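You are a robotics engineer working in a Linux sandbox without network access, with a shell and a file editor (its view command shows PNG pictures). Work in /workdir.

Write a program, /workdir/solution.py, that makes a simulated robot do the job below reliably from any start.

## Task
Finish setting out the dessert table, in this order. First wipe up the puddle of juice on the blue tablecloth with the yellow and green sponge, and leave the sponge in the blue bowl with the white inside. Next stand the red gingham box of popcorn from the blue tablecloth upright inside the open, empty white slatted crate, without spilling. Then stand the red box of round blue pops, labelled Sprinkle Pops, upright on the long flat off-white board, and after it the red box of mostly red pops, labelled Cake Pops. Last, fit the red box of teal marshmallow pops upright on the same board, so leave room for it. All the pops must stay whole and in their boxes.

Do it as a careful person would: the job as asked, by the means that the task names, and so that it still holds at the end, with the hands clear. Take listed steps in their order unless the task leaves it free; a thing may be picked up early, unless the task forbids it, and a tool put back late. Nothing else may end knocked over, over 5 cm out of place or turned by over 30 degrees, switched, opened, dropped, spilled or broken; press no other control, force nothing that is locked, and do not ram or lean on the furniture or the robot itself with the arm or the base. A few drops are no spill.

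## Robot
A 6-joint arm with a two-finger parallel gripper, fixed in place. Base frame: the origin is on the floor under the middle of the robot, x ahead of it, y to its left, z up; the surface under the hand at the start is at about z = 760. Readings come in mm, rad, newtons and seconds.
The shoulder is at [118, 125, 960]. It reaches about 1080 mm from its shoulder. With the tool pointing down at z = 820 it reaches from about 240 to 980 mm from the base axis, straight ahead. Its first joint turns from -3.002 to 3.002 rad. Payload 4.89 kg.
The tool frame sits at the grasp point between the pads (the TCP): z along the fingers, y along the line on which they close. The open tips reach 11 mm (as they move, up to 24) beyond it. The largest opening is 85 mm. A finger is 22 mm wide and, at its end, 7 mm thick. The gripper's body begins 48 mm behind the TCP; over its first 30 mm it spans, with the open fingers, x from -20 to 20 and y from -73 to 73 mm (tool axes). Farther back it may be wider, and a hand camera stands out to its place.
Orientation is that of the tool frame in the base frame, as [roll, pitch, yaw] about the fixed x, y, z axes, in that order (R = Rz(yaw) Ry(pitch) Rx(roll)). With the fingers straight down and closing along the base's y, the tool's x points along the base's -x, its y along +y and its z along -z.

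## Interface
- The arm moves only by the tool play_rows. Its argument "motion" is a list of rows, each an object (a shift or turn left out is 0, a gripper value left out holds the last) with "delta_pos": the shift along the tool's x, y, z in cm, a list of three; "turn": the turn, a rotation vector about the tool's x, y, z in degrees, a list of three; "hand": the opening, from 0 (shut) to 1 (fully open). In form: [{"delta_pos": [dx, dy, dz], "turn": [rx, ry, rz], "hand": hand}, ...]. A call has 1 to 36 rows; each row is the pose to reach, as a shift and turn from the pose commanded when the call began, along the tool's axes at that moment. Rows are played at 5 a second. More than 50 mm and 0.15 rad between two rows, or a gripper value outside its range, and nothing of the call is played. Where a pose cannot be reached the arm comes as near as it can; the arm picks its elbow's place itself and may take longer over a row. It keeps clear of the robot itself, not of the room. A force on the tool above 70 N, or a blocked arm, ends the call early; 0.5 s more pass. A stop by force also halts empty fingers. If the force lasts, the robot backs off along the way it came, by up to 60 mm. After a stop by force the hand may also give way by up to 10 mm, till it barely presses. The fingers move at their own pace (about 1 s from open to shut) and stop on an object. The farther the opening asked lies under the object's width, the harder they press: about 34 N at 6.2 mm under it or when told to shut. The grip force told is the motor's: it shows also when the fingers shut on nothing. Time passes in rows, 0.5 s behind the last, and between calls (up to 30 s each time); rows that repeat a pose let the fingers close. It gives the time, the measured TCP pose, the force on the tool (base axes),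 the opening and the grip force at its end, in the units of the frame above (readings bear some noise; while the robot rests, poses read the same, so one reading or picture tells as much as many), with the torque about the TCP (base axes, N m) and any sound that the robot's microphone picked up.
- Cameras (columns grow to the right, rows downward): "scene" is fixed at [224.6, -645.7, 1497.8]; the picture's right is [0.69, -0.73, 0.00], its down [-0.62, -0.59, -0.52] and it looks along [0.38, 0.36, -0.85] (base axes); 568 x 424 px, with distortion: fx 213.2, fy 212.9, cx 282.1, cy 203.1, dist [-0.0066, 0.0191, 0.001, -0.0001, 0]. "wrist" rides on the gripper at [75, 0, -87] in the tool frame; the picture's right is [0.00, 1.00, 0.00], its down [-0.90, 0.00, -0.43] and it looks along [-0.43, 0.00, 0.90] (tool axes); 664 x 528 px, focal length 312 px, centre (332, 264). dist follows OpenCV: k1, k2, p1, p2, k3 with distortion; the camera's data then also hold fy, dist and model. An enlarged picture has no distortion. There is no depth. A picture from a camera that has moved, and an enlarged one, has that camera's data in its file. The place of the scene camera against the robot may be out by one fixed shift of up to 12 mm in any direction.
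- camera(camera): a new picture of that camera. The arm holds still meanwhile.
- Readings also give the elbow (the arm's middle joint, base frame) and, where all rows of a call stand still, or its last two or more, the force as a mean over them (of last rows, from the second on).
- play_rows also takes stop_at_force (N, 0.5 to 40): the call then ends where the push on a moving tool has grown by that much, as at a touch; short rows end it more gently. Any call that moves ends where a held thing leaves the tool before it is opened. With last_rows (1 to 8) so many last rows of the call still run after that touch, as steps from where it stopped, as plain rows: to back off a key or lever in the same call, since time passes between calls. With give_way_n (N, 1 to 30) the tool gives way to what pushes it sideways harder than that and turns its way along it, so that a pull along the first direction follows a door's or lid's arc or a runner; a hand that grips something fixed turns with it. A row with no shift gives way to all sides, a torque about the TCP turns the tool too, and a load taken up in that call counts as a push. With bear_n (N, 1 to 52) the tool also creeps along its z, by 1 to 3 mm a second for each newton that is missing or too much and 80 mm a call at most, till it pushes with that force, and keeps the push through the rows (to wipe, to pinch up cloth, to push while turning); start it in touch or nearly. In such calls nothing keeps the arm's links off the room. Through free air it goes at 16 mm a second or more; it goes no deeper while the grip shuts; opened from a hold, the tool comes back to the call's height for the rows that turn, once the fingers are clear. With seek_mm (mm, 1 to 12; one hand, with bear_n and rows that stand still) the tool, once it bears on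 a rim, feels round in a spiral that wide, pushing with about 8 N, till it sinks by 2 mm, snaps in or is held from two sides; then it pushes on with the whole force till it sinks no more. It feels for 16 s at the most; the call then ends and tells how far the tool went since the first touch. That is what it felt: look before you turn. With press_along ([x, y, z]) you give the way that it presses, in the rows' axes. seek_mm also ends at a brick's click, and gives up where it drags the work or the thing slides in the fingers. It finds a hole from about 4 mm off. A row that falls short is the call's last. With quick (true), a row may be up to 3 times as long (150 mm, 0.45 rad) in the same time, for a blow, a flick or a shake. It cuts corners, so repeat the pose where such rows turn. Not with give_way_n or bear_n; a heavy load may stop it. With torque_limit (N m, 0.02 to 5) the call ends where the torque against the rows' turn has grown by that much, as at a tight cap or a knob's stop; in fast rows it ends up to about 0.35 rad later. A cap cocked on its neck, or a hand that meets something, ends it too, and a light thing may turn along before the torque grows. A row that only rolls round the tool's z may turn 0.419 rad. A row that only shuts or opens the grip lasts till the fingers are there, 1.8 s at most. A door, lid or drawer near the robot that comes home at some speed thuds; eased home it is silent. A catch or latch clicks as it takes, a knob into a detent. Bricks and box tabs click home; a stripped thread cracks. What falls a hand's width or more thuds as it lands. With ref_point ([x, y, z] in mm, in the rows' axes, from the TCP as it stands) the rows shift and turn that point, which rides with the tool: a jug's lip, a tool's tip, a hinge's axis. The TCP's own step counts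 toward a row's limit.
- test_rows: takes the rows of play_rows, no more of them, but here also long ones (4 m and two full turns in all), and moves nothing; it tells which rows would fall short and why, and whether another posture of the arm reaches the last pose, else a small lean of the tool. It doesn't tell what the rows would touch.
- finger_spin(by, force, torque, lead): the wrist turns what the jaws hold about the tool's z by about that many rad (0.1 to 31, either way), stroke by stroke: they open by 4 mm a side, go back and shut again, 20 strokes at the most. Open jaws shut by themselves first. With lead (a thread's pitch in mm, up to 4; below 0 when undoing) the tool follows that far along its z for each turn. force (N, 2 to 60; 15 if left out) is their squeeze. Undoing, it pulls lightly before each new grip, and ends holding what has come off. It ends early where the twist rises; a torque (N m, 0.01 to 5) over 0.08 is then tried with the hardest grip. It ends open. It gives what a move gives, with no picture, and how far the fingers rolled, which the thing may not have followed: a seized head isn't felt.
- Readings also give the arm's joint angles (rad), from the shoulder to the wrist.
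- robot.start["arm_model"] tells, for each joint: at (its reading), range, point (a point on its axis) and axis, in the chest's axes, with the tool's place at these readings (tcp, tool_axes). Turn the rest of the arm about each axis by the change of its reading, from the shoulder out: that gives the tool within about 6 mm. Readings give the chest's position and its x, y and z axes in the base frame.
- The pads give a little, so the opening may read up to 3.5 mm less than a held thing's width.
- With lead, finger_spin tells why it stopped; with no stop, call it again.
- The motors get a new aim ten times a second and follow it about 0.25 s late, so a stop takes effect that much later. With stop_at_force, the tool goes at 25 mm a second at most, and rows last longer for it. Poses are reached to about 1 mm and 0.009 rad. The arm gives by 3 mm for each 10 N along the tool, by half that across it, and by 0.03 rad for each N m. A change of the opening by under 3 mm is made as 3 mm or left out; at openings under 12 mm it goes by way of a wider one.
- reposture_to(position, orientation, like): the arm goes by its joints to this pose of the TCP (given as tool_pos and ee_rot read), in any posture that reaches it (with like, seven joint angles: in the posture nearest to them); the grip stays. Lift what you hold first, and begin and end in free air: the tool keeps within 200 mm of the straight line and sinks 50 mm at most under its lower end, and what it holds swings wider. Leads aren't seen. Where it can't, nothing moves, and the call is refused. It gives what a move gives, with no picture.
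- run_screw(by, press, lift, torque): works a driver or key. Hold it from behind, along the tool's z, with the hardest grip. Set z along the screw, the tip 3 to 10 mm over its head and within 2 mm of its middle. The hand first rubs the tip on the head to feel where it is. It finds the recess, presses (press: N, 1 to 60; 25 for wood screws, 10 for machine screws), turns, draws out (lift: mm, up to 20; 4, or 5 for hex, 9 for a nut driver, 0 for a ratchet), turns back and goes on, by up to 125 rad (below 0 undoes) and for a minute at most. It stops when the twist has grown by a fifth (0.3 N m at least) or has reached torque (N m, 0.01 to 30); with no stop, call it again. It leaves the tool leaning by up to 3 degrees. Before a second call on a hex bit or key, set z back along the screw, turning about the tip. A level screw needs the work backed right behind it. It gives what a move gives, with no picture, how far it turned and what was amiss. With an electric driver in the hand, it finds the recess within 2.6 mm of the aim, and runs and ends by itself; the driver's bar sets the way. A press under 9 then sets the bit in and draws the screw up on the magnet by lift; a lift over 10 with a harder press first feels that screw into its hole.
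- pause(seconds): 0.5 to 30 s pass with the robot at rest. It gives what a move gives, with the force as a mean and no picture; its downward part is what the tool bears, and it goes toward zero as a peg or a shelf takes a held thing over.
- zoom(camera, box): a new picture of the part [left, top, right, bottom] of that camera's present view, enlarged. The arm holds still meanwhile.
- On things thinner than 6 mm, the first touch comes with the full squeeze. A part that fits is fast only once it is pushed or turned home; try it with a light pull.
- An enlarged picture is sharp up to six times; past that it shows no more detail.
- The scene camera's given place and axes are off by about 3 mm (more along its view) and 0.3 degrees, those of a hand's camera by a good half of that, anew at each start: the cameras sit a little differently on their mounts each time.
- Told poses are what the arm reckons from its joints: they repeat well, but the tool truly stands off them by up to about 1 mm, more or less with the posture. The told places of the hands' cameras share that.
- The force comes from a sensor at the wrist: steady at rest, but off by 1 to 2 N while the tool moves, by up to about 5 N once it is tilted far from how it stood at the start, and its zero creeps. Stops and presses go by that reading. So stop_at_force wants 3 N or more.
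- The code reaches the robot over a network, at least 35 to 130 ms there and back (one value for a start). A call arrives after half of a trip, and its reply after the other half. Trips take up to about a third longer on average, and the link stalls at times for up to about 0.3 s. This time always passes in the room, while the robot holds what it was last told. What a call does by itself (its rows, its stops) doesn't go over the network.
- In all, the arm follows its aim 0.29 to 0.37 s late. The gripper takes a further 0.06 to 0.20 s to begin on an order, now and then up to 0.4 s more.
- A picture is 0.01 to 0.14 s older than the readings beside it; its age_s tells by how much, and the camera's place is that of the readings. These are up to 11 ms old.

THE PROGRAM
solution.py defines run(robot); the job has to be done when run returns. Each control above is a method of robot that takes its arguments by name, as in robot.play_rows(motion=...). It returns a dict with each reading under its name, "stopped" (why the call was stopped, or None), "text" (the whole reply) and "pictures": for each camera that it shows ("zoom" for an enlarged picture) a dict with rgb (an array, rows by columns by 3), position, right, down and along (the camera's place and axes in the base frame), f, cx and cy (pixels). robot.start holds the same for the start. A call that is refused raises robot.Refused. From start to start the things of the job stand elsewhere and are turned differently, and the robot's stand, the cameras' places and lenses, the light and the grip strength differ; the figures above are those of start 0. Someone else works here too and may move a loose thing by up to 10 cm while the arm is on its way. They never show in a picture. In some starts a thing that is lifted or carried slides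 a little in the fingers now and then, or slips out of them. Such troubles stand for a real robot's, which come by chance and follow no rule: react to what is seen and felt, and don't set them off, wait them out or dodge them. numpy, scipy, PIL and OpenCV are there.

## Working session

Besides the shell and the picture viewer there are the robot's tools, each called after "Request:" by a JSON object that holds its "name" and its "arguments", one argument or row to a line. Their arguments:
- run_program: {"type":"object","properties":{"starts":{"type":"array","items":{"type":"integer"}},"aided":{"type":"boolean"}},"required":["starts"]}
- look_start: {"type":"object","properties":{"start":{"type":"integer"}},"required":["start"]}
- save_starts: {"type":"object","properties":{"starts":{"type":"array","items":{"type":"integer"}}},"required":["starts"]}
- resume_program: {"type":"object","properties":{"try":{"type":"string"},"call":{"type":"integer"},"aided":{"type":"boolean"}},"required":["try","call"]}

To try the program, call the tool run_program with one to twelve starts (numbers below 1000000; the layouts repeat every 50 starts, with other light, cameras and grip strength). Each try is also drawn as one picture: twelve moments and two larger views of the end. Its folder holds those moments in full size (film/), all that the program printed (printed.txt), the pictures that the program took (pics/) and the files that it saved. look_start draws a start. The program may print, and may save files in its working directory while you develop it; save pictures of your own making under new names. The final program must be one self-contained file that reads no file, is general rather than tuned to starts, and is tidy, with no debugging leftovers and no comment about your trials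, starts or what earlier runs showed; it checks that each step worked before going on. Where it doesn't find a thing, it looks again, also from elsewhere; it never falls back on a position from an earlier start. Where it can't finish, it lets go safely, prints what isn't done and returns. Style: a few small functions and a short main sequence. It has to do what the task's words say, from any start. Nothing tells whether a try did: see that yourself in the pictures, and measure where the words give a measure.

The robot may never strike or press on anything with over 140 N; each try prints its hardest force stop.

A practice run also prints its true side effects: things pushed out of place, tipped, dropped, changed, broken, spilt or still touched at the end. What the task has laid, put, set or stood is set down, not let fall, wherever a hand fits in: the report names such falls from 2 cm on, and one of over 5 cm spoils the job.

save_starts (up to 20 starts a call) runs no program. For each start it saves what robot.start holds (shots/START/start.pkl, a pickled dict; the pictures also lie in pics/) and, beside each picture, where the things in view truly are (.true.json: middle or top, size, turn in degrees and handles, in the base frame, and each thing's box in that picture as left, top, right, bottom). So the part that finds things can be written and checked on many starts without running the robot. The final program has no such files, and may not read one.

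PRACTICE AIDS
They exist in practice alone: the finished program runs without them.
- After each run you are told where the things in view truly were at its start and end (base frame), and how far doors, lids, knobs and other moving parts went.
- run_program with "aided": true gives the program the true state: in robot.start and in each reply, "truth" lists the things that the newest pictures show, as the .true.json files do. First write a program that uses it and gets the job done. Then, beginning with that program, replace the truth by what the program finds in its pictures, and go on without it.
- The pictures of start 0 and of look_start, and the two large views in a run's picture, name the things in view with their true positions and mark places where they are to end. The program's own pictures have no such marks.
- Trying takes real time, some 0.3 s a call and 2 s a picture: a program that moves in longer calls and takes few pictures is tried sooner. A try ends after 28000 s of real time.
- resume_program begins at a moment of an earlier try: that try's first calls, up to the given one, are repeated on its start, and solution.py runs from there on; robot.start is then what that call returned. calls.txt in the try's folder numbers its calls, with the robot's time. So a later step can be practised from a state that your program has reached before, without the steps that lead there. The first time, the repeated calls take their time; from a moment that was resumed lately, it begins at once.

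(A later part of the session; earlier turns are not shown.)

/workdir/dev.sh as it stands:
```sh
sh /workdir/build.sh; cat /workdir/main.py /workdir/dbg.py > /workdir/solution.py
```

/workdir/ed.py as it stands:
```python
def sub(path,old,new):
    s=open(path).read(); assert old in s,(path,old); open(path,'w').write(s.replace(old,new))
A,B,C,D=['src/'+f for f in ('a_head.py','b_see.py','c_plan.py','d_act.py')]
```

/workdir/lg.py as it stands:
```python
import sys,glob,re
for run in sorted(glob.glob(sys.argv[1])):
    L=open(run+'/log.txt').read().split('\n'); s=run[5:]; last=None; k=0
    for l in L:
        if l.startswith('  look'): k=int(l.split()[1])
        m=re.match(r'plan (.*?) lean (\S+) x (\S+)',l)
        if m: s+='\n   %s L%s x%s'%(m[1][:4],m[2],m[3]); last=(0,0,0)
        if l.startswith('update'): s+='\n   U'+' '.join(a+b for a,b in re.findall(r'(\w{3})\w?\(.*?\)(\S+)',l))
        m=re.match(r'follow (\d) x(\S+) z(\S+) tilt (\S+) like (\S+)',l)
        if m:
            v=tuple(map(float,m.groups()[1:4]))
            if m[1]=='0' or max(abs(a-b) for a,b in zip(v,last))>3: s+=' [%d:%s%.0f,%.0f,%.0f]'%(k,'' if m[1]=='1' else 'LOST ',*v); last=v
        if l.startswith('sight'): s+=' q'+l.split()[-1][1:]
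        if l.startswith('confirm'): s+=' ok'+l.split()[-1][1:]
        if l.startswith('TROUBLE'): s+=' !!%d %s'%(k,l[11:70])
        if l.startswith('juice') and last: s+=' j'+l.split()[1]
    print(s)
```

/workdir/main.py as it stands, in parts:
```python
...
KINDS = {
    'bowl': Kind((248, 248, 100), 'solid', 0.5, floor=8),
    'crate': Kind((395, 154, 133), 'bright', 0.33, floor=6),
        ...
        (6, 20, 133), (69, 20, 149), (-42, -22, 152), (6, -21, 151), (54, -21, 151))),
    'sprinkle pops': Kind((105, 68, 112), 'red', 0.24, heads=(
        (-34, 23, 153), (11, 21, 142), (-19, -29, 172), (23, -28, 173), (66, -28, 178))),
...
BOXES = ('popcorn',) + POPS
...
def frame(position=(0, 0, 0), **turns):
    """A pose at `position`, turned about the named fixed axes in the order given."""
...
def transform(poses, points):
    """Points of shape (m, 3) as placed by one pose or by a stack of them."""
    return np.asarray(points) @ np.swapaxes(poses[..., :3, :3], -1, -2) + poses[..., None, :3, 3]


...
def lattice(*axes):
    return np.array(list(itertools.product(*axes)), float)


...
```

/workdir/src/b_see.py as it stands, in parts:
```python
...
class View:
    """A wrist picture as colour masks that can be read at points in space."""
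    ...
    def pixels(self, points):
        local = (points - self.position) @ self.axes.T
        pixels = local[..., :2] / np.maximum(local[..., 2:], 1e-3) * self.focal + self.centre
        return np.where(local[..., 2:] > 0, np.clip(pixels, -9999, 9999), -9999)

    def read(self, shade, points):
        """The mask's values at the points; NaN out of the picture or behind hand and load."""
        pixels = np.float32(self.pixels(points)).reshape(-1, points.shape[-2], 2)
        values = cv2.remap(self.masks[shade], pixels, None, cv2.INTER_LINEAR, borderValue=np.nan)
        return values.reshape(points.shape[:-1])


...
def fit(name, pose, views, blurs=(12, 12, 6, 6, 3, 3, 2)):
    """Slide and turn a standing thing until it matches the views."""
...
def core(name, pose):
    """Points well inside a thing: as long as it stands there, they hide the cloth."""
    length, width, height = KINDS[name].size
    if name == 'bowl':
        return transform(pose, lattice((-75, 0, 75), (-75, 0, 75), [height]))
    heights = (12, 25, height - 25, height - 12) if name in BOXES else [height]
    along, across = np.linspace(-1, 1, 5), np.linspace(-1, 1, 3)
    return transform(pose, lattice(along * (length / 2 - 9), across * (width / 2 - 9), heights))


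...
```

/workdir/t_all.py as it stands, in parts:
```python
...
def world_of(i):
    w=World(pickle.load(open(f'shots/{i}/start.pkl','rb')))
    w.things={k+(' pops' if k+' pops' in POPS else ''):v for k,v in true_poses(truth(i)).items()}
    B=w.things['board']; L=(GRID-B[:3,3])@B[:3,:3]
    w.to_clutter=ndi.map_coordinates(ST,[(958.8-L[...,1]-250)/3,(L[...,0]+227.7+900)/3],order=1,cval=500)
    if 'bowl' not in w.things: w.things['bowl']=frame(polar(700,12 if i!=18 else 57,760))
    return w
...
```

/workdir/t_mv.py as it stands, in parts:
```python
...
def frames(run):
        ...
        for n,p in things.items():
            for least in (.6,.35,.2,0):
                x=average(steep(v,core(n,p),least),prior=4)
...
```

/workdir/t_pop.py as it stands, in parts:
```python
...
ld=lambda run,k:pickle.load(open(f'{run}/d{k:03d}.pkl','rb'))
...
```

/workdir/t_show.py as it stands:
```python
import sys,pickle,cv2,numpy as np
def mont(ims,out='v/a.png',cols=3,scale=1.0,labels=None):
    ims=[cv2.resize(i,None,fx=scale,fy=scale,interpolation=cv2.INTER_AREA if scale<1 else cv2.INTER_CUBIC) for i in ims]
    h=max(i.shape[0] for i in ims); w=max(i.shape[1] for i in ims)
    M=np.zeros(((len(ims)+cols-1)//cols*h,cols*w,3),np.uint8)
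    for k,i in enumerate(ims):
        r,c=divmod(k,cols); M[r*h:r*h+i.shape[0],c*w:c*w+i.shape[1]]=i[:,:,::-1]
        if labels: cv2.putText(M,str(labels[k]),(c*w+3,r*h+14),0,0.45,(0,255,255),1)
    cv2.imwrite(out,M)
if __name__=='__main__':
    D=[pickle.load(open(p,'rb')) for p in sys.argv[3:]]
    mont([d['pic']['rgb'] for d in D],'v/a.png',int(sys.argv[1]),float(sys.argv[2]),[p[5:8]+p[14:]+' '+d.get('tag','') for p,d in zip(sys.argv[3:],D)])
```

Request:
{"name": "run_program", "arguments": {
  "starts": [356,318,309,327,314,349]
}}

```text
start 356: the program ran to its end; ended at 697 s after 305 calls; force stops 0; side effects: none; picture: runs/021_start356/film.png
truly, at the start (base frame, mm): sponge middle [407.0, -337.0, 776.0]; spare bowl top [686.0, -7.0, 768.0], turned -135.0 degrees; gingham popcorn box middle [286.0, -472.0, 842.0], turned -139.0 degrees; sprinkle pop box middle [615.0, -474.0, 816.0], turned -135.0 degrees; long white board middle [839.0, -588.0, 764.0], turned -135.0 degrees; cake pop box middle [707.0, -311.0, 816.0], turned -135.0 degrees; marshmallow pop box middle [403.0, -474.0, 816.0], turned -135.0 degrees; marshmallow pop middle [359.0, -498.0, 864.0], turned -134.0 degrees; marshmallow pop middle [376.0, -481.0, 859.0], turned -134.0 degrees; marshmallow pop middle [388.0, -511.0, 865.0], turned -136.0 degrees; marshmallow pop middle [391.0, -465.0, 865.0], turned -135.0 degrees; marshmallow pop middle [404.0, -495.0, 868.0], turned -135.0 degrees; marshmallow pop middle [407.0, -449.0, 864.0], turned -135.0 degrees; marshmallow pop middle [420.0, -479.0, 866.0], turned -135.0 degrees; marshmallow pop middle [425.0, -433.0, 859.0], turned -136.0 degrees
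truly, at the end (base frame, mm): gingham popcorn box middle [502.0, -940.0, 848.0], turned 114.0 degrees; right popcorn crate top [577.0, -903.0, 766.0], turned -157.0 degrees; sprinkle pop box middle [760.0, -679.0, 825.0], turned 134.0 degrees; long white board middle [839.0, -588.0, 764.0], turned -135.0 degrees; cake pop box middle [925.0, -510.0, 825.0], turned 134.0 degrees; marshmallow pop box middle [840.0, -595.0, 825.0], turned 132.0 degrees; blue sprinkle cake pop middle [732.0, -683.0, 882.0], turned 134.0 degrees; blue sprinkle cake pop middle [751.0, -649.0, 873.0], turned 135.0 degrees; blue sprinkle cake pop middle [753.0, -706.0, 883.0], turned 134.0 degrees; marshmallow pop middle [804.0, -578.0, 874.0], turned 132.0 degrees; marshmallow pop middle [818.0, -595.0, 877.0], turned 134.0 degrees; chocolate cake pop middle [774.0, -673.0, 869.0], turned 134.0 degrees; blue sprinkle cake pop middle [775.0, -727.0, 884.0], turned 135.0 degrees; marshmallow pop middle [817.0, -550.0, 873.0], turned 134.0 degrees; marshmallow pop middle [834.0, -612.0, 874.0], turned 133.0 degrees; marshmallow pop middle [833.0, -568.0, 868.0], turned 133.0 degrees
truly, parts that move: right medium pinwheel vanes turns from 0 (shut) to 360 (open) degrees: 0 at the start, 0 to 0 on the way, 0 at the end
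Looking again: the board is no longer where it was.
Looking again: the board is no longer where it was.
Looking again: the board is no longer where it was.
Looking again: the board is no longer where it was.
Looking again: the board is no longer where it was.
The dessert table is set out.

start 318: the program ran to its end; ended at 380 s after 175 calls; force stops 0; side effects: none; picture: runs/021_start318/film.png
truly, at the start (base frame, mm): sponge middle [453.0, 60.0, 776.0]; spare bowl top [422.0, 647.0, 768.0], turned -88.0 degrees; gingham popcorn box middle [342.0, -260.0, 842.0], turned 74.0 degrees; right popcorn crate top [996.0, -131.0, 766.0], turned -112.0 degrees; sprinkle pop box middle [720.0, 200.0, 816.0], turned -90.0 degrees; long white board middle [959.0, 277.0, 764.0], turned -90.0 degrees; cake pop box middle [670.0, 380.0, 816.0], turned -90.0 degrees; marshmallow pop box middle [570.0, 50.0, 816.0], turned -90.0 degrees; marshmallow pop middle [586.0, 35.0, 868.0], turned -90.0 degrees; marshmallow pop middle [586.0, 58.0, 866.0], turned -90.0 degrees; marshmallow pop middle [585.0, 13.0, 865.0], turned -91.0 degrees; marshmallow pop middle [585.0, 81.0, 862.0], turned -89.0 degrees; marshmallow pop middle [556.0, 47.0, 865.0], turned -90.0 degrees; marshmallow pop middle [556.0, 70.0, 864.0], turned -90.0 degrees; marshmallow pop middle [556.0, 25.0, 859.0], turned -89.0 degrees; marshmallow pop middle [556.0, 1.0, 864.0], turned -89.0 degrees
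truly, at the end (base frame, mm): sponge middle [426.0, 646.0, 784.0]; spare bowl top [422.0, 647.0, 768.0], turned -88.0 degrees; gingham popcorn box middle [956.0, -213.0, 848.0], turned -22.0 degrees; right popcorn crate top [996.0, -131.0, 766.0], turned -112.0 degrees; sprinkle pop box middle [958.0, 157.0, 825.0], turned 179.0 degrees; long white board middle [959.0, 277.0, 764.0], turned -90.0 degrees; cake pop box middle [957.0, 393.0, 825.0], turned 180.0 degrees; marshmallow pop box middle [956.0, 276.0, 825.0], turned -180.0 degrees; blue sprinkle cake pop middle [940.0, 134.0, 882.0], turned 179.0 degrees; blue sprinkle cake pop middle [971.0, 134.0, 883.0], turned 179.0 degrees; blue sprinkle cake pop middle [930.0, 172.0, 873.0], turned -177.0 degrees; blue sprinkle cake pop middle [1002.0, 133.0, 884.0], turned -180.0 degrees; chocolate cake pop middle [963.0, 171.0, 869.0], turned 179.0 degrees; marshmallow pop middle [919.0, 260.0, 874.0], turned 180.0 degrees; marshmallow pop middle [941.0, 260.0, 877.0], turned -179.0 degrees; marshmallow pop middle [964.0, 260.0, 874.0], turned -179.0 degrees
truly, parts that move: right medium pinwheel vanes turns from 0 (shut) to 360 (open) degrees: 0 at the start, 0 to 0 on the way, 0 at the end; right large pinwheel vanes turns from 0 (shut) to 360 (open) degrees: -0 at the start, -0 to -0 on the way, -0 at the end; right small pinwheel vanes turns from 0 (shut) to 360 (open) degrees: 0 at the start, 0 to 0 on the way, 0 at the end
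The dessert table is set out.

start 309: the program ran to its end; ended at 373 s after 170 calls; force stops 0; side effects: none; picture: runs/021_start309/film.png
truly, at the start (base frame, mm): sponge middle [274.0, -392.0, 776.0]; spare bowl top [658.0, 91.0, 768.0], turned -142.0 degrees; gingham popcorn box middle [180.0, -455.0, 842.0], turned -46.0 degrees; right popcorn crate top [577.0, -832.0, 766.0], turned -157.0 degrees; sprinkle pop box middle [615.0, -403.0, 816.0], turned -135.0 degrees; long white board middle [839.0, -517.0, 764.0], turned -135.0 degrees; cake pop box middle [707.0, -240.0, 816.0], turned -135.0 degrees; marshmallow pop box middle [403.0, -403.0, 816.0], turned -135.0 degrees; marshmallow pop middle [359.0, -428.0, 864.0], turned -134.0 degrees; marshmallow pop middle [388.0, -440.0, 865.0], turned -136.0 degrees; marshmallow pop middle [376.0, -411.0, 859.0], turned -134.0 degrees; marshmallow pop middle [404.0, -425.0, 868.0], turned -135.0 degrees; marshmallow pop middle [391.0, -395.0, 865.0], turned -135.0 degrees; marshmallow pop middle [407.0, -378.0, 864.0], turned -135.0 degrees; marshmallow pop middle [420.0, -408.0, 866.0], turned -135.0 degrees; marshmallow pop middle [436.0, -392.0, 862.0], turned -134.0 degrees
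truly, at the end (base frame, mm): gingham popcorn box middle [493.0, -865.0, 848.0], turned 115.0 degrees; right popcorn crate top [577.0, -832.0, 766.0], turned -157.0 degrees; sprinkle pop box middle [755.0, -603.0, 825.0], turned 134.0 degrees; long white board middle [839.0, -517.0, 764.0], turned -135.0 degrees; cake pop box middle [921.0, -434.0, 825.0], turned 135.0 degrees; marshmallow pop box middle [837.0, -516.0, 825.0], turned 136.0 degrees; blue sprinkle cake pop middle [726.0, -606.0, 882.0], turned 133.0 degrees; blue sprinkle cake pop middle [748.0, -629.0, 883.0], turned 134.0 degrees; blue sprinkle cake pop middle [746.0, -573.0, 873.0], turned 135.0 degrees; blue sprinkle cake pop middle [769.0, -651.0, 884.0], turned 135.0 degrees; chocolate cake pop middle [768.0, -597.0, 869.0], turned 133.0 degrees; marshmallow pop middle [800.0, -501.0, 874.0], turned 135.0 degrees; marshmallow pop middle [815.0, -517.0, 877.0], turned 136.0 degrees; marshmallow pop middle [832.0, -533.0, 875.0], turned 136.0 degrees; marshmallow pop middle [812.0, -472.0, 873.0], turned 137.0 degrees; wrapped sailboat biscuit middle [595.0, -645.0, 831.0], turned -168.0 degrees
truly, parts that move: right medium pinwheel vanes turns from 0 (shut) to 360 (open) degrees: 0 at the start, 0 to 0 on the way, 0 at the end
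The dessert table is set out.

start 327: the program ran to its end; ended at 361 s after 164 calls; force stops 0; side effects: none; picture: runs/021_start327/film.png
truly, at the start (base frame, mm): sponge middle [470.0, -336.0, 776.0]; spare bowl top [651.0, 28.0, 768.0], turned -135.0 degrees; gingham popcorn box middle [84.0, -455.0, 842.0], turned -100.0 degrees; sprinkle pop box middle [580.0, -438.0, 816.0], turned -135.0 degrees; long white board middle [803.0, -553.0, 764.0], turned -135.0 degrees; cake pop box middle [672.0, -276.0, 816.0], turned -135.0 degrees; marshmallow pop box middle [368.0, -438.0, 816.0], turned -135.0 degrees; marshmallow pop middle [369.0, -460.0, 868.0], turned -135.0 degrees; marshmallow pop middle [385.0, -444.0, 866.0], turned -135.0 degrees; marshmallow pop middle [356.0, -430.0, 865.0], turned -135.0 degrees; marshmallow pop middle [372.0, -414.0, 864.0], turned -135.0 degrees; marshmallow pop middle [401.0, -427.0, 862.0], turned -134.0 degrees; marshmallow pop middle [353.0, -475.0, 865.0], turned -136.0 degrees; marshmallow pop middle [389.0, -397.0, 859.0], turned -136.0 degrees; marshmallow pop middle [341.0, -446.0, 859.0], turned -134.0 degrees; marshmallow pop middle [323.0, -463.0, 864.0], turned -134.0 degrees
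truly, at the end (base frame, mm): sponge middle [651.0, 25.0, 784.0]; gingham popcorn box middle [458.0, -902.0, 848.0], turned -67.0 degrees; right popcorn crate top [541.0, -868.0, 766.0], turned -157.0 degrees; sprinkle pop box middle [724.0, -632.0, 825.0], turned 133.0 degrees; long white board middle [803.0, -553.0, 764.0], turned -135.0 degrees; cake pop box middle [891.0, -466.0, 825.0], turned 135.0 degrees; marshmallow pop box middle [807.0, -551.0, 825.0], turned 134.0 degrees; blue sprinkle cake pop middle [695.0, -635.0, 882.0], turned 133.0 degrees; blue sprinkle cake pop middle [716.0, -658.0, 883.0], turned 134.0 degrees; blue sprinkle cake pop middle [715.0, -602.0, 873.0], turned 139.0 degrees; blue sprinkle cake pop middle [737.0, -680.0, 884.0], turned 134.0 degrees; chocolate cake pop middle [737.0, -626.0, 869.0], turned 133.0 degrees; marshmallow pop middle [771.0, -535.0, 874.0], turned 134.0 degrees; marshmallow pop middle [786.0, -552.0, 877.0], turned 135.0 degrees; marshmallow pop middle [783.0, -506.0, 873.0], turned 135.0 degrees; marshmallow pop middle [802.0, -568.0, 874.0], turned 135.0 degrees
truly, parts that move: right medium pinwheel vanes turns from 0 (shut) to 360 (open) degrees: 0 at the start, 0 to 0 on the way, 0 at the end
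The dessert table is set out.

start 314: the program ran to its end; ended at 415 s after 191 calls; force stops 0; side effects: none; picture: runs/021_start314/film.png
truly, at the start (base frame, mm): sponge middle [360.0, -258.0, 776.0]; spare bowl top [677.0, 117.0, 768.0], turned -39.0 degrees; gingham popcorn box middle [28.0, -476.0, 842.0], turned -25.0 degrees; right popcorn crate top [577.0, -832.0, 766.0], turned -157.0 degrees; sprinkle pop box middle [615.0, -403.0, 816.0], turned -135.0 degrees; long white board middle [839.0, -517.0, 764.0], turned -135.0 degrees; cake pop box middle [707.0, -240.0, 816.0], turned -135.0 degrees; marshmallow pop box middle [403.0, -403.0, 816.0], turned -135.0 degrees; marshmallow pop middle [425.0, -362.0, 859.0], turned -136.0 degrees; marshmallow pop middle [407.0, -378.0, 864.0], turned -135.0 degrees; marshmallow pop middle [391.0, -395.0, 865.0], turned -135.0 degrees; marshmallow pop middle [436.0, -392.0, 862.0], turned -134.0 degrees; marshmallow pop middle [420.0, -408.0, 866.0], turned -135.0 degrees; marshmallow pop middle [404.0, -425.0, 868.0], turned -135.0 degrees; marshmallow pop middle [376.0, -411.0, 859.0], turned -134.0 degrees; marshmallow pop middle [359.0, -428.0, 864.0], turned -134.0 degrees
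truly, at the end (base frame, mm): gingham popcorn box middle [495.0, -875.0, 848.0], turned 114.0 degrees; right popcorn crate top [577.0, -832.0, 766.0], turned -157.0 degrees; sprinkle pop box middle [764.0, -604.0, 825.0], turned 134.0 degrees; long white board middle [839.0, -517.0, 764.0], turned -135.0 degrees; cake pop box middle [933.0, -437.0, 825.0], turned 136.0 degrees; marshmallow pop box middle [844.0, -518.0, 825.0], turned 135.0 degrees; blue sprinkle cake pop middle [735.0, -608.0, 882.0], turned 134.0 degrees; blue sprinkle cake pop middle [757.0, -631.0, 883.0], turned 134.0 degrees; blue sprinkle cake pop middle [754.0, -574.0, 873.0], turned 135.0 degrees; blue sprinkle cake pop middle [778.0, -652.0, 884.0], turned 135.0 degrees; chocolate cake pop middle [777.0, -598.0, 869.0], turned 134.0 degrees; marshmallow pop middle [808.0, -503.0, 874.0], turned 134.0 degrees; marshmallow pop middle [823.0, -519.0, 877.0], turned 135.0 degrees; marshmallow pop middle [839.0, -535.0, 874.0], turned 135.0 degrees; marshmallow pop middle [820.0, -473.0, 873.0], turned 136.0 degrees; wrapped sailboat biscuit middle [595.0, -645.0, 831.0], turned -168.0 degrees
truly, parts that move: right medium pinwheel vanes turns from 0 (shut) to 360 (open) degrees: 0 at the start, 0 to 0 on the way, 0 at the end
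Looking again: the board is no longer where it was.
The dessert table is set out.

start 349: the program ran to its end; ended at 392 s after 171 calls; force stops 0; side effects: none; picture: runs/021_start349/film.png
truly, at the start (base frame, mm): sponge middle [137.0, -366.0, 776.0]; gingham popcorn box middle [108.0, -542.0, 842.0], turned 87.0 degrees; sprinkle pop box middle [615.0, -403.0, 816.0], turned -135.0 degrees; long white board middle [839.0, -517.0, 764.0], turned -135.0 degrees; cake pop box middle [707.0, -240.0, 816.0], turned -135.0 degrees; marshmallow pop box middle [403.0, -403.0, 816.0], turned -135.0 degrees; marshmallow pop middle [359.0, -428.0, 864.0], turned -134.0 degrees; marshmallow pop middle [388.0, -440.0, 865.0], turned -136.0 degrees; marshmallow pop middle [376.0, -411.0, 859.0], turned -134.0 degrees; marshmallow pop middle [404.0, -425.0, 868.0], turned -135.0 degrees; marshmallow pop middle [391.0, -395.0, 865.0], turned -135.0 degrees; marshmallow pop middle [420.0, -408.0, 866.0], turned -135.0 degrees; marshmallow pop middle [407.0, -378.0, 864.0], turned -135.0 degrees; marshmallow pop middle [436.0, -392.0, 862.0], turned -134.0 degrees; marshmallow pop middle [425.0, -362.0, 859.0], turned -136.0 degrees; striped menu card middle [335.0, -623.0, 799.0], turned -166.0 degrees
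truly, at the end (base frame, mm): sponge middle [741.0, 179.0, 784.0]; gingham popcorn box middle [497.0, -866.0, 848.0], turned 114.0 degrees; right popcorn crate top [577.0, -832.0, 766.0], turned -157.0 degrees; sprinkle pop box middle [755.0, -601.0, 825.0], turned 133.0 degrees; long white board middle [839.0, -517.0, 764.0], turned -135.0 degrees; cake pop box middle [923.0, -433.0, 825.0], turned 135.0 degrees; marshmallow pop box middle [839.0, -516.0, 825.0], turned 134.0 degrees; blue sprinkle cake pop middle [727.0, -604.0, 882.0], turned 133.0 degrees; blue sprinkle cake pop middle [748.0, -627.0, 883.0], turned 133.0 degrees; blue sprinkle cake pop middle [747.0, -571.0, 873.0], turned 134.0 degrees; blue sprinkle cake pop middle [769.0, -649.0, 884.0], turned 134.0 degrees; chocolate cake pop middle [769.0, -595.0, 869.0], turned 133.0 degrees; marshmallow pop middle [802.0, -500.0, 874.0], turned 134.0 degrees; marshmallow pop middle [817.0, -516.0, 877.0], turned 135.0 degrees; marshmallow pop middle [833.0, -532.0, 874.0], turned 135.0 degrees; marshmallow pop middle [815.0, -471.0, 873.0], turned 135.0 degrees
truly, parts that move: right medium pinwheel vanes turns from 0 (shut) to 360 (open) degrees: 0 at the start, 0 to 0 on the way, 0 at the end
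The dessert table is set out.
```

```bash
cd /workdir; python lg.py 'runs/021_start3[15][46]' | cut -c1-200; grep -h "^moved" runs/021_start356/log.txt | grep boa | head -12; cat > t_bd.py <<'EOF'
from t_mv import *
n='board'
for run in sorted(glob.glob(sys.argv[1])):
    T=world_of(int(run.split('start')[1])%50).things[n]; V=[View(ld(run,k)['pic']) for k in range(1,10)]
    p=fit(n,T@frame((4,4,0),z=1),V); s=run[5:]+' sv %s'%err(n,p,T); later=[]; seen=False
    for k,v,things,hold in frames(run):
        if hold and hold[0]=='sprinkle pops' and not seen:
            seen=True; s+=' | pick: all %s later %s'%(err(n,fit(n,p,V+later,(6,3,3,2)),T),err(n,fit(n,p,later,(6,3,3,2)),T))
        if seen and not hold: break
        v.masks={'solid':v.masks['solid']}; later.append(v)
    s+=' | down: all %s later %s'%(err(n,fit(n,p,V+later,(6,3,3,2)),T),err(n,fit(n,p,later,(6,3,3,2)),T))
    print(s.replace(', ',','),flush=True)
EOF
python t_bd.py 'runs/021_start*' > o1.txt & python t_bd.py 'runs/020_start[13][0-4]*'; wait; cat o1.txt
```

```text
021_start314
   Ubow0.66 cra0.57 boa0.53 spo0.87 pop0.31 spr0.55 cak0.57 mar0.58
   spon L0 x0 q.64 q.75 q.74 j0 ok.59
   popc L45 x-31 q.41 q.42 q.43 [32:LOST -0,0,0] ok.43
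   spri L45 x-32 q.75 q.83 q.86 ok.73
   cake L55 x-34 q.73 !!46 sight the board is no longer where it was !!46 pick the board is no longer where it was j0
   Ubow0.66 cra0.41 boa0.33 spo0.86 pop0.06 spr0.40 mar0.56 cak0.56
   cake L55 x-34 q.74 q.83 q.86 ok.71
   mars L75 x-34 q.73 q.82 q.87 ok.73
021_start356
   Ubow0.81 cra0.71 boa0.34 spo0.89 pop0.31 mar0.37 spr0.52 cak0.45
   spon L-10 x0 q.67 q.79 q.85 j0 ok.68
   popc L35 x-31 q.52 q.57 [33:LOST -1,1,-1] ok.38
   spri L45 x-32 q.73 q.81 !!37 sight the board is no longer where it was !!37 pick the board is no longer where it was j0
   Ubow0.63 cra0.57 spo0.79 pop0.01 boa0.32 mar0.41 spr0.56 cak0.55
   spri L45 x-32 q.73 q.82 !!49 sight the board is no longer where it was !!49 pick the board is no longer where it was j0
   Ubow0.63 cra0.59 spo0.87 pop0.01 boa0.32 mar0.42 spr0.55 cak0.48
   spri L45 x-32 q.74 q.81 !!61 sight the board is no longer where it was !!61 pick the board is no longer where it was j0
   Ubow0.67 cra0.61 spo0.82 pop0.02 boa0.34 cak0.44 spr0.53 mar0.48
   spri L45 x-32 q.73 q.80 !!73 sight the board is no longer where it was !!73 pick the board is no longer where it was j0
   Ubow0.64 cra0.60 spo0.78 pop0.02 boa0.33 mar0.41 spr0.50 cak0.59
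   spri L45 x-32 q.72 q.82 !!85 sight the board is no longer where it was !!85 pick the board is no longer where it was j0
   Ubow0.63 cra0.62 spo0.86 pop0.01 boa0.35 mar0.42 spr0.51 cak0.48
   spri L45 x-32 q.74 q.82 q.84 [100:0,0,3] ok.72
   cake L55 x-34 q.69 q.84 q.86 ok.71
   mars L75 x-34 q.68 q.78 q.84 ok.70
moved boa 0.10/14 spr 0.14/44 spo 0.79/15
moved boa 0.05/14
moved boa 0.07/14
moved boa 0.16/15 mar 0.06/46 spo 0.79/15
moved boa 0.16/13
moved boa 0.21/9
moved spo 0.79/15 boa 0.15/15 mar 0.06/48
moved boa 0.17/13
moved boa 0.19/11
moved boa 0.05/78
moved spo 0.79/15 boa 0.14/15 mar 0.05/48
moved boa 0.16/13
020_start104 sv [3.1,-0.3,0.1] | pick: all [5.1,-4.0,-0.1] later [9.7,-4.3,-0.0] | down: all [4.4,-2.3,0.1] later [8.4,-2.7,0.1]
020_start311 sv [1.7,1.3,0.5] | pick: all [1.4,-0.4,0.2] later [1.1,-0.7,0.2] | down: all [1.4,-0.4,0.2] later [1.4,-0.7,0.2]
020_start322 sv [-1.6,-1.7,0.2] | pick: all [0.1,-0.1,0.2] later [4.7,0.3,0.4] | down: all [1.4,-0.7,0.2] later [1.7,-0.1,0.2]
020_start333 sv [4.7,2.6,-0.2] | pick: all [4.7,1.6,0.1] later [9.1,1.3,0.3] | down: all [3.4,1.3,0.4] later [9.0,0.3,0.1]
020_start344 sv [-0.5,-1.0,0.1] | pick: all [-0.9,-1.0,0.1] later [-1.5,-0.3,0.2] | down: all [-1.2,0.0,0.1] later [-0.9,0.0,0.1]
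021_start309 sv [-2.6,0.6,0.1] | pick: all [-3.3,1.3,0.2] later [-1.9,1.6,0.3] | down: all [-1.3,1.6,0.1] later [-0.9,1.6,0.1]
021_start314 sv [-2.6,-3.1,-0.2] | pick: all [2.7,-3.1,-0.2] later [1.1,-2.1,-0.0] | down: all [-1.6,-2.7,-0.3] later [-2.3,-2.0,-0.4]
021_start318 sv [-1.0,2.9,-0.2] | pick: all [-0.0,2.3,0.3] later [2.7,2.3,0.4] | down: all [1.0,2.6,0.3] later [1.0,2.6,0.3]
021_start327 sv [4.7,-1.0,-0.2] | pick: all [6.1,-1.6,0.2] later [8.1,-1.0,0.7] | down: all [0.4,-1.0,0.6] later [0.1,-1.0,0.6]
021_start349 sv [3.1,4.3,0.1] | pick: all [3.7,0.4,0.2] later [4.4,0.4,0.1] | down: all [0.4,2.3,0.1] later [0.1,2.3,0.1]
021_start356 sv [6.1,-0.7,-0.2] | pick: all [-3.3,0.0,0.1] later [-3.3,0.0,0.1] | down: all [-3.3,-0.3,0.1] later [-3.3,-0.3,0.1]
```

```bash
cd /workdir; cat > t_o.py <<'EOF'
from t_mv import *
from t_show import mont
ims=[]
for run,kk in (('runs/021_start356',37),('runs/021_start314',46)):
    for k,v,things,hold in frames(run):
        if k==kk:
            im=ld(run,k)['pic']['rgb'].copy(); m=np.uint8(np.dstack([np.nan_to_num(v.masks['solid'])]*3)*200); P=core('board',things['board'])
            for p,x in zip(v.pixels(P),v.read('solid',P)):
                for i in (im,m): cv2.circle(i,tuple(map(int,p)),3,(0,255,0) if x>.5 else (255,0,0),1)
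            ims+=[im,m]; break
mont(ims,cols=2,scale=1)
EOF
python t_o.py
```

```text
(no output)
```

View /workdir/v/a.png

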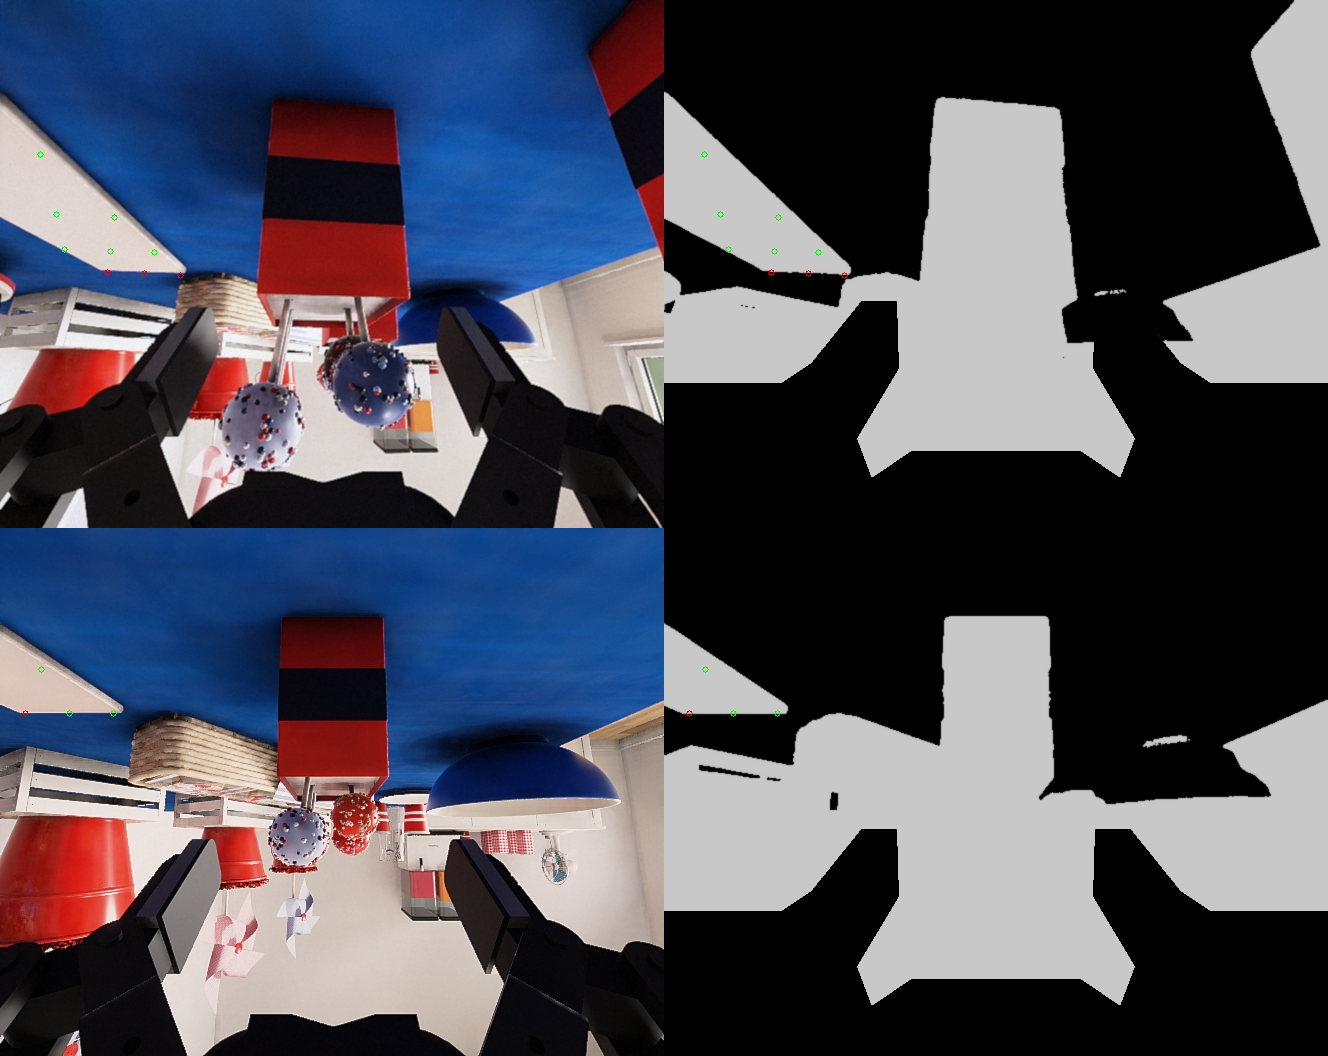

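```bash
cd /workdir; python - <<'EOF'
from ed import *
sub(B,'''    heights = (12, 25, height - 25, height - 12) if name in BOXES else [height]
    along, across = np.linspace(-1, 1, 5), np.linspace(-1, 1, 3)
    return transform(pose, lattice(along * (length / 2 - 9), across * (width / 2 - 9), heights))
''','''    heights = (12, 25, height - 25, height - 12) if name in BOXES else [height - 4]
    x, y = length / 2 - width / 5, width / 2 - width / 5
    return transform(pose, lattice(np.linspace(-x, x, 5), (-y, 0, y), heights))
''')
sub(A,"'solid', 0.5, floor=8","'solid', 0.47, floor=8")
EOF
sh dev.sh; sed -i 's/for least in (.6,.35,.2,0):/for least in (.25,):/' t_mv.py; python t_mv.py 'runs/021_start*' | cut -c1-220
```

```text
021_start309 {0.25: '36mar0.06'}
021_start314 {}
021_start318 {}
021_start327 {}
021_start349 {0.25: '29cra0.06'}
021_start356 {0.25: '25spr0.16 35mar0.07 47mar0.05 59mar0.07 71mar0.06 83mar0.10 95mar0.07'}
```

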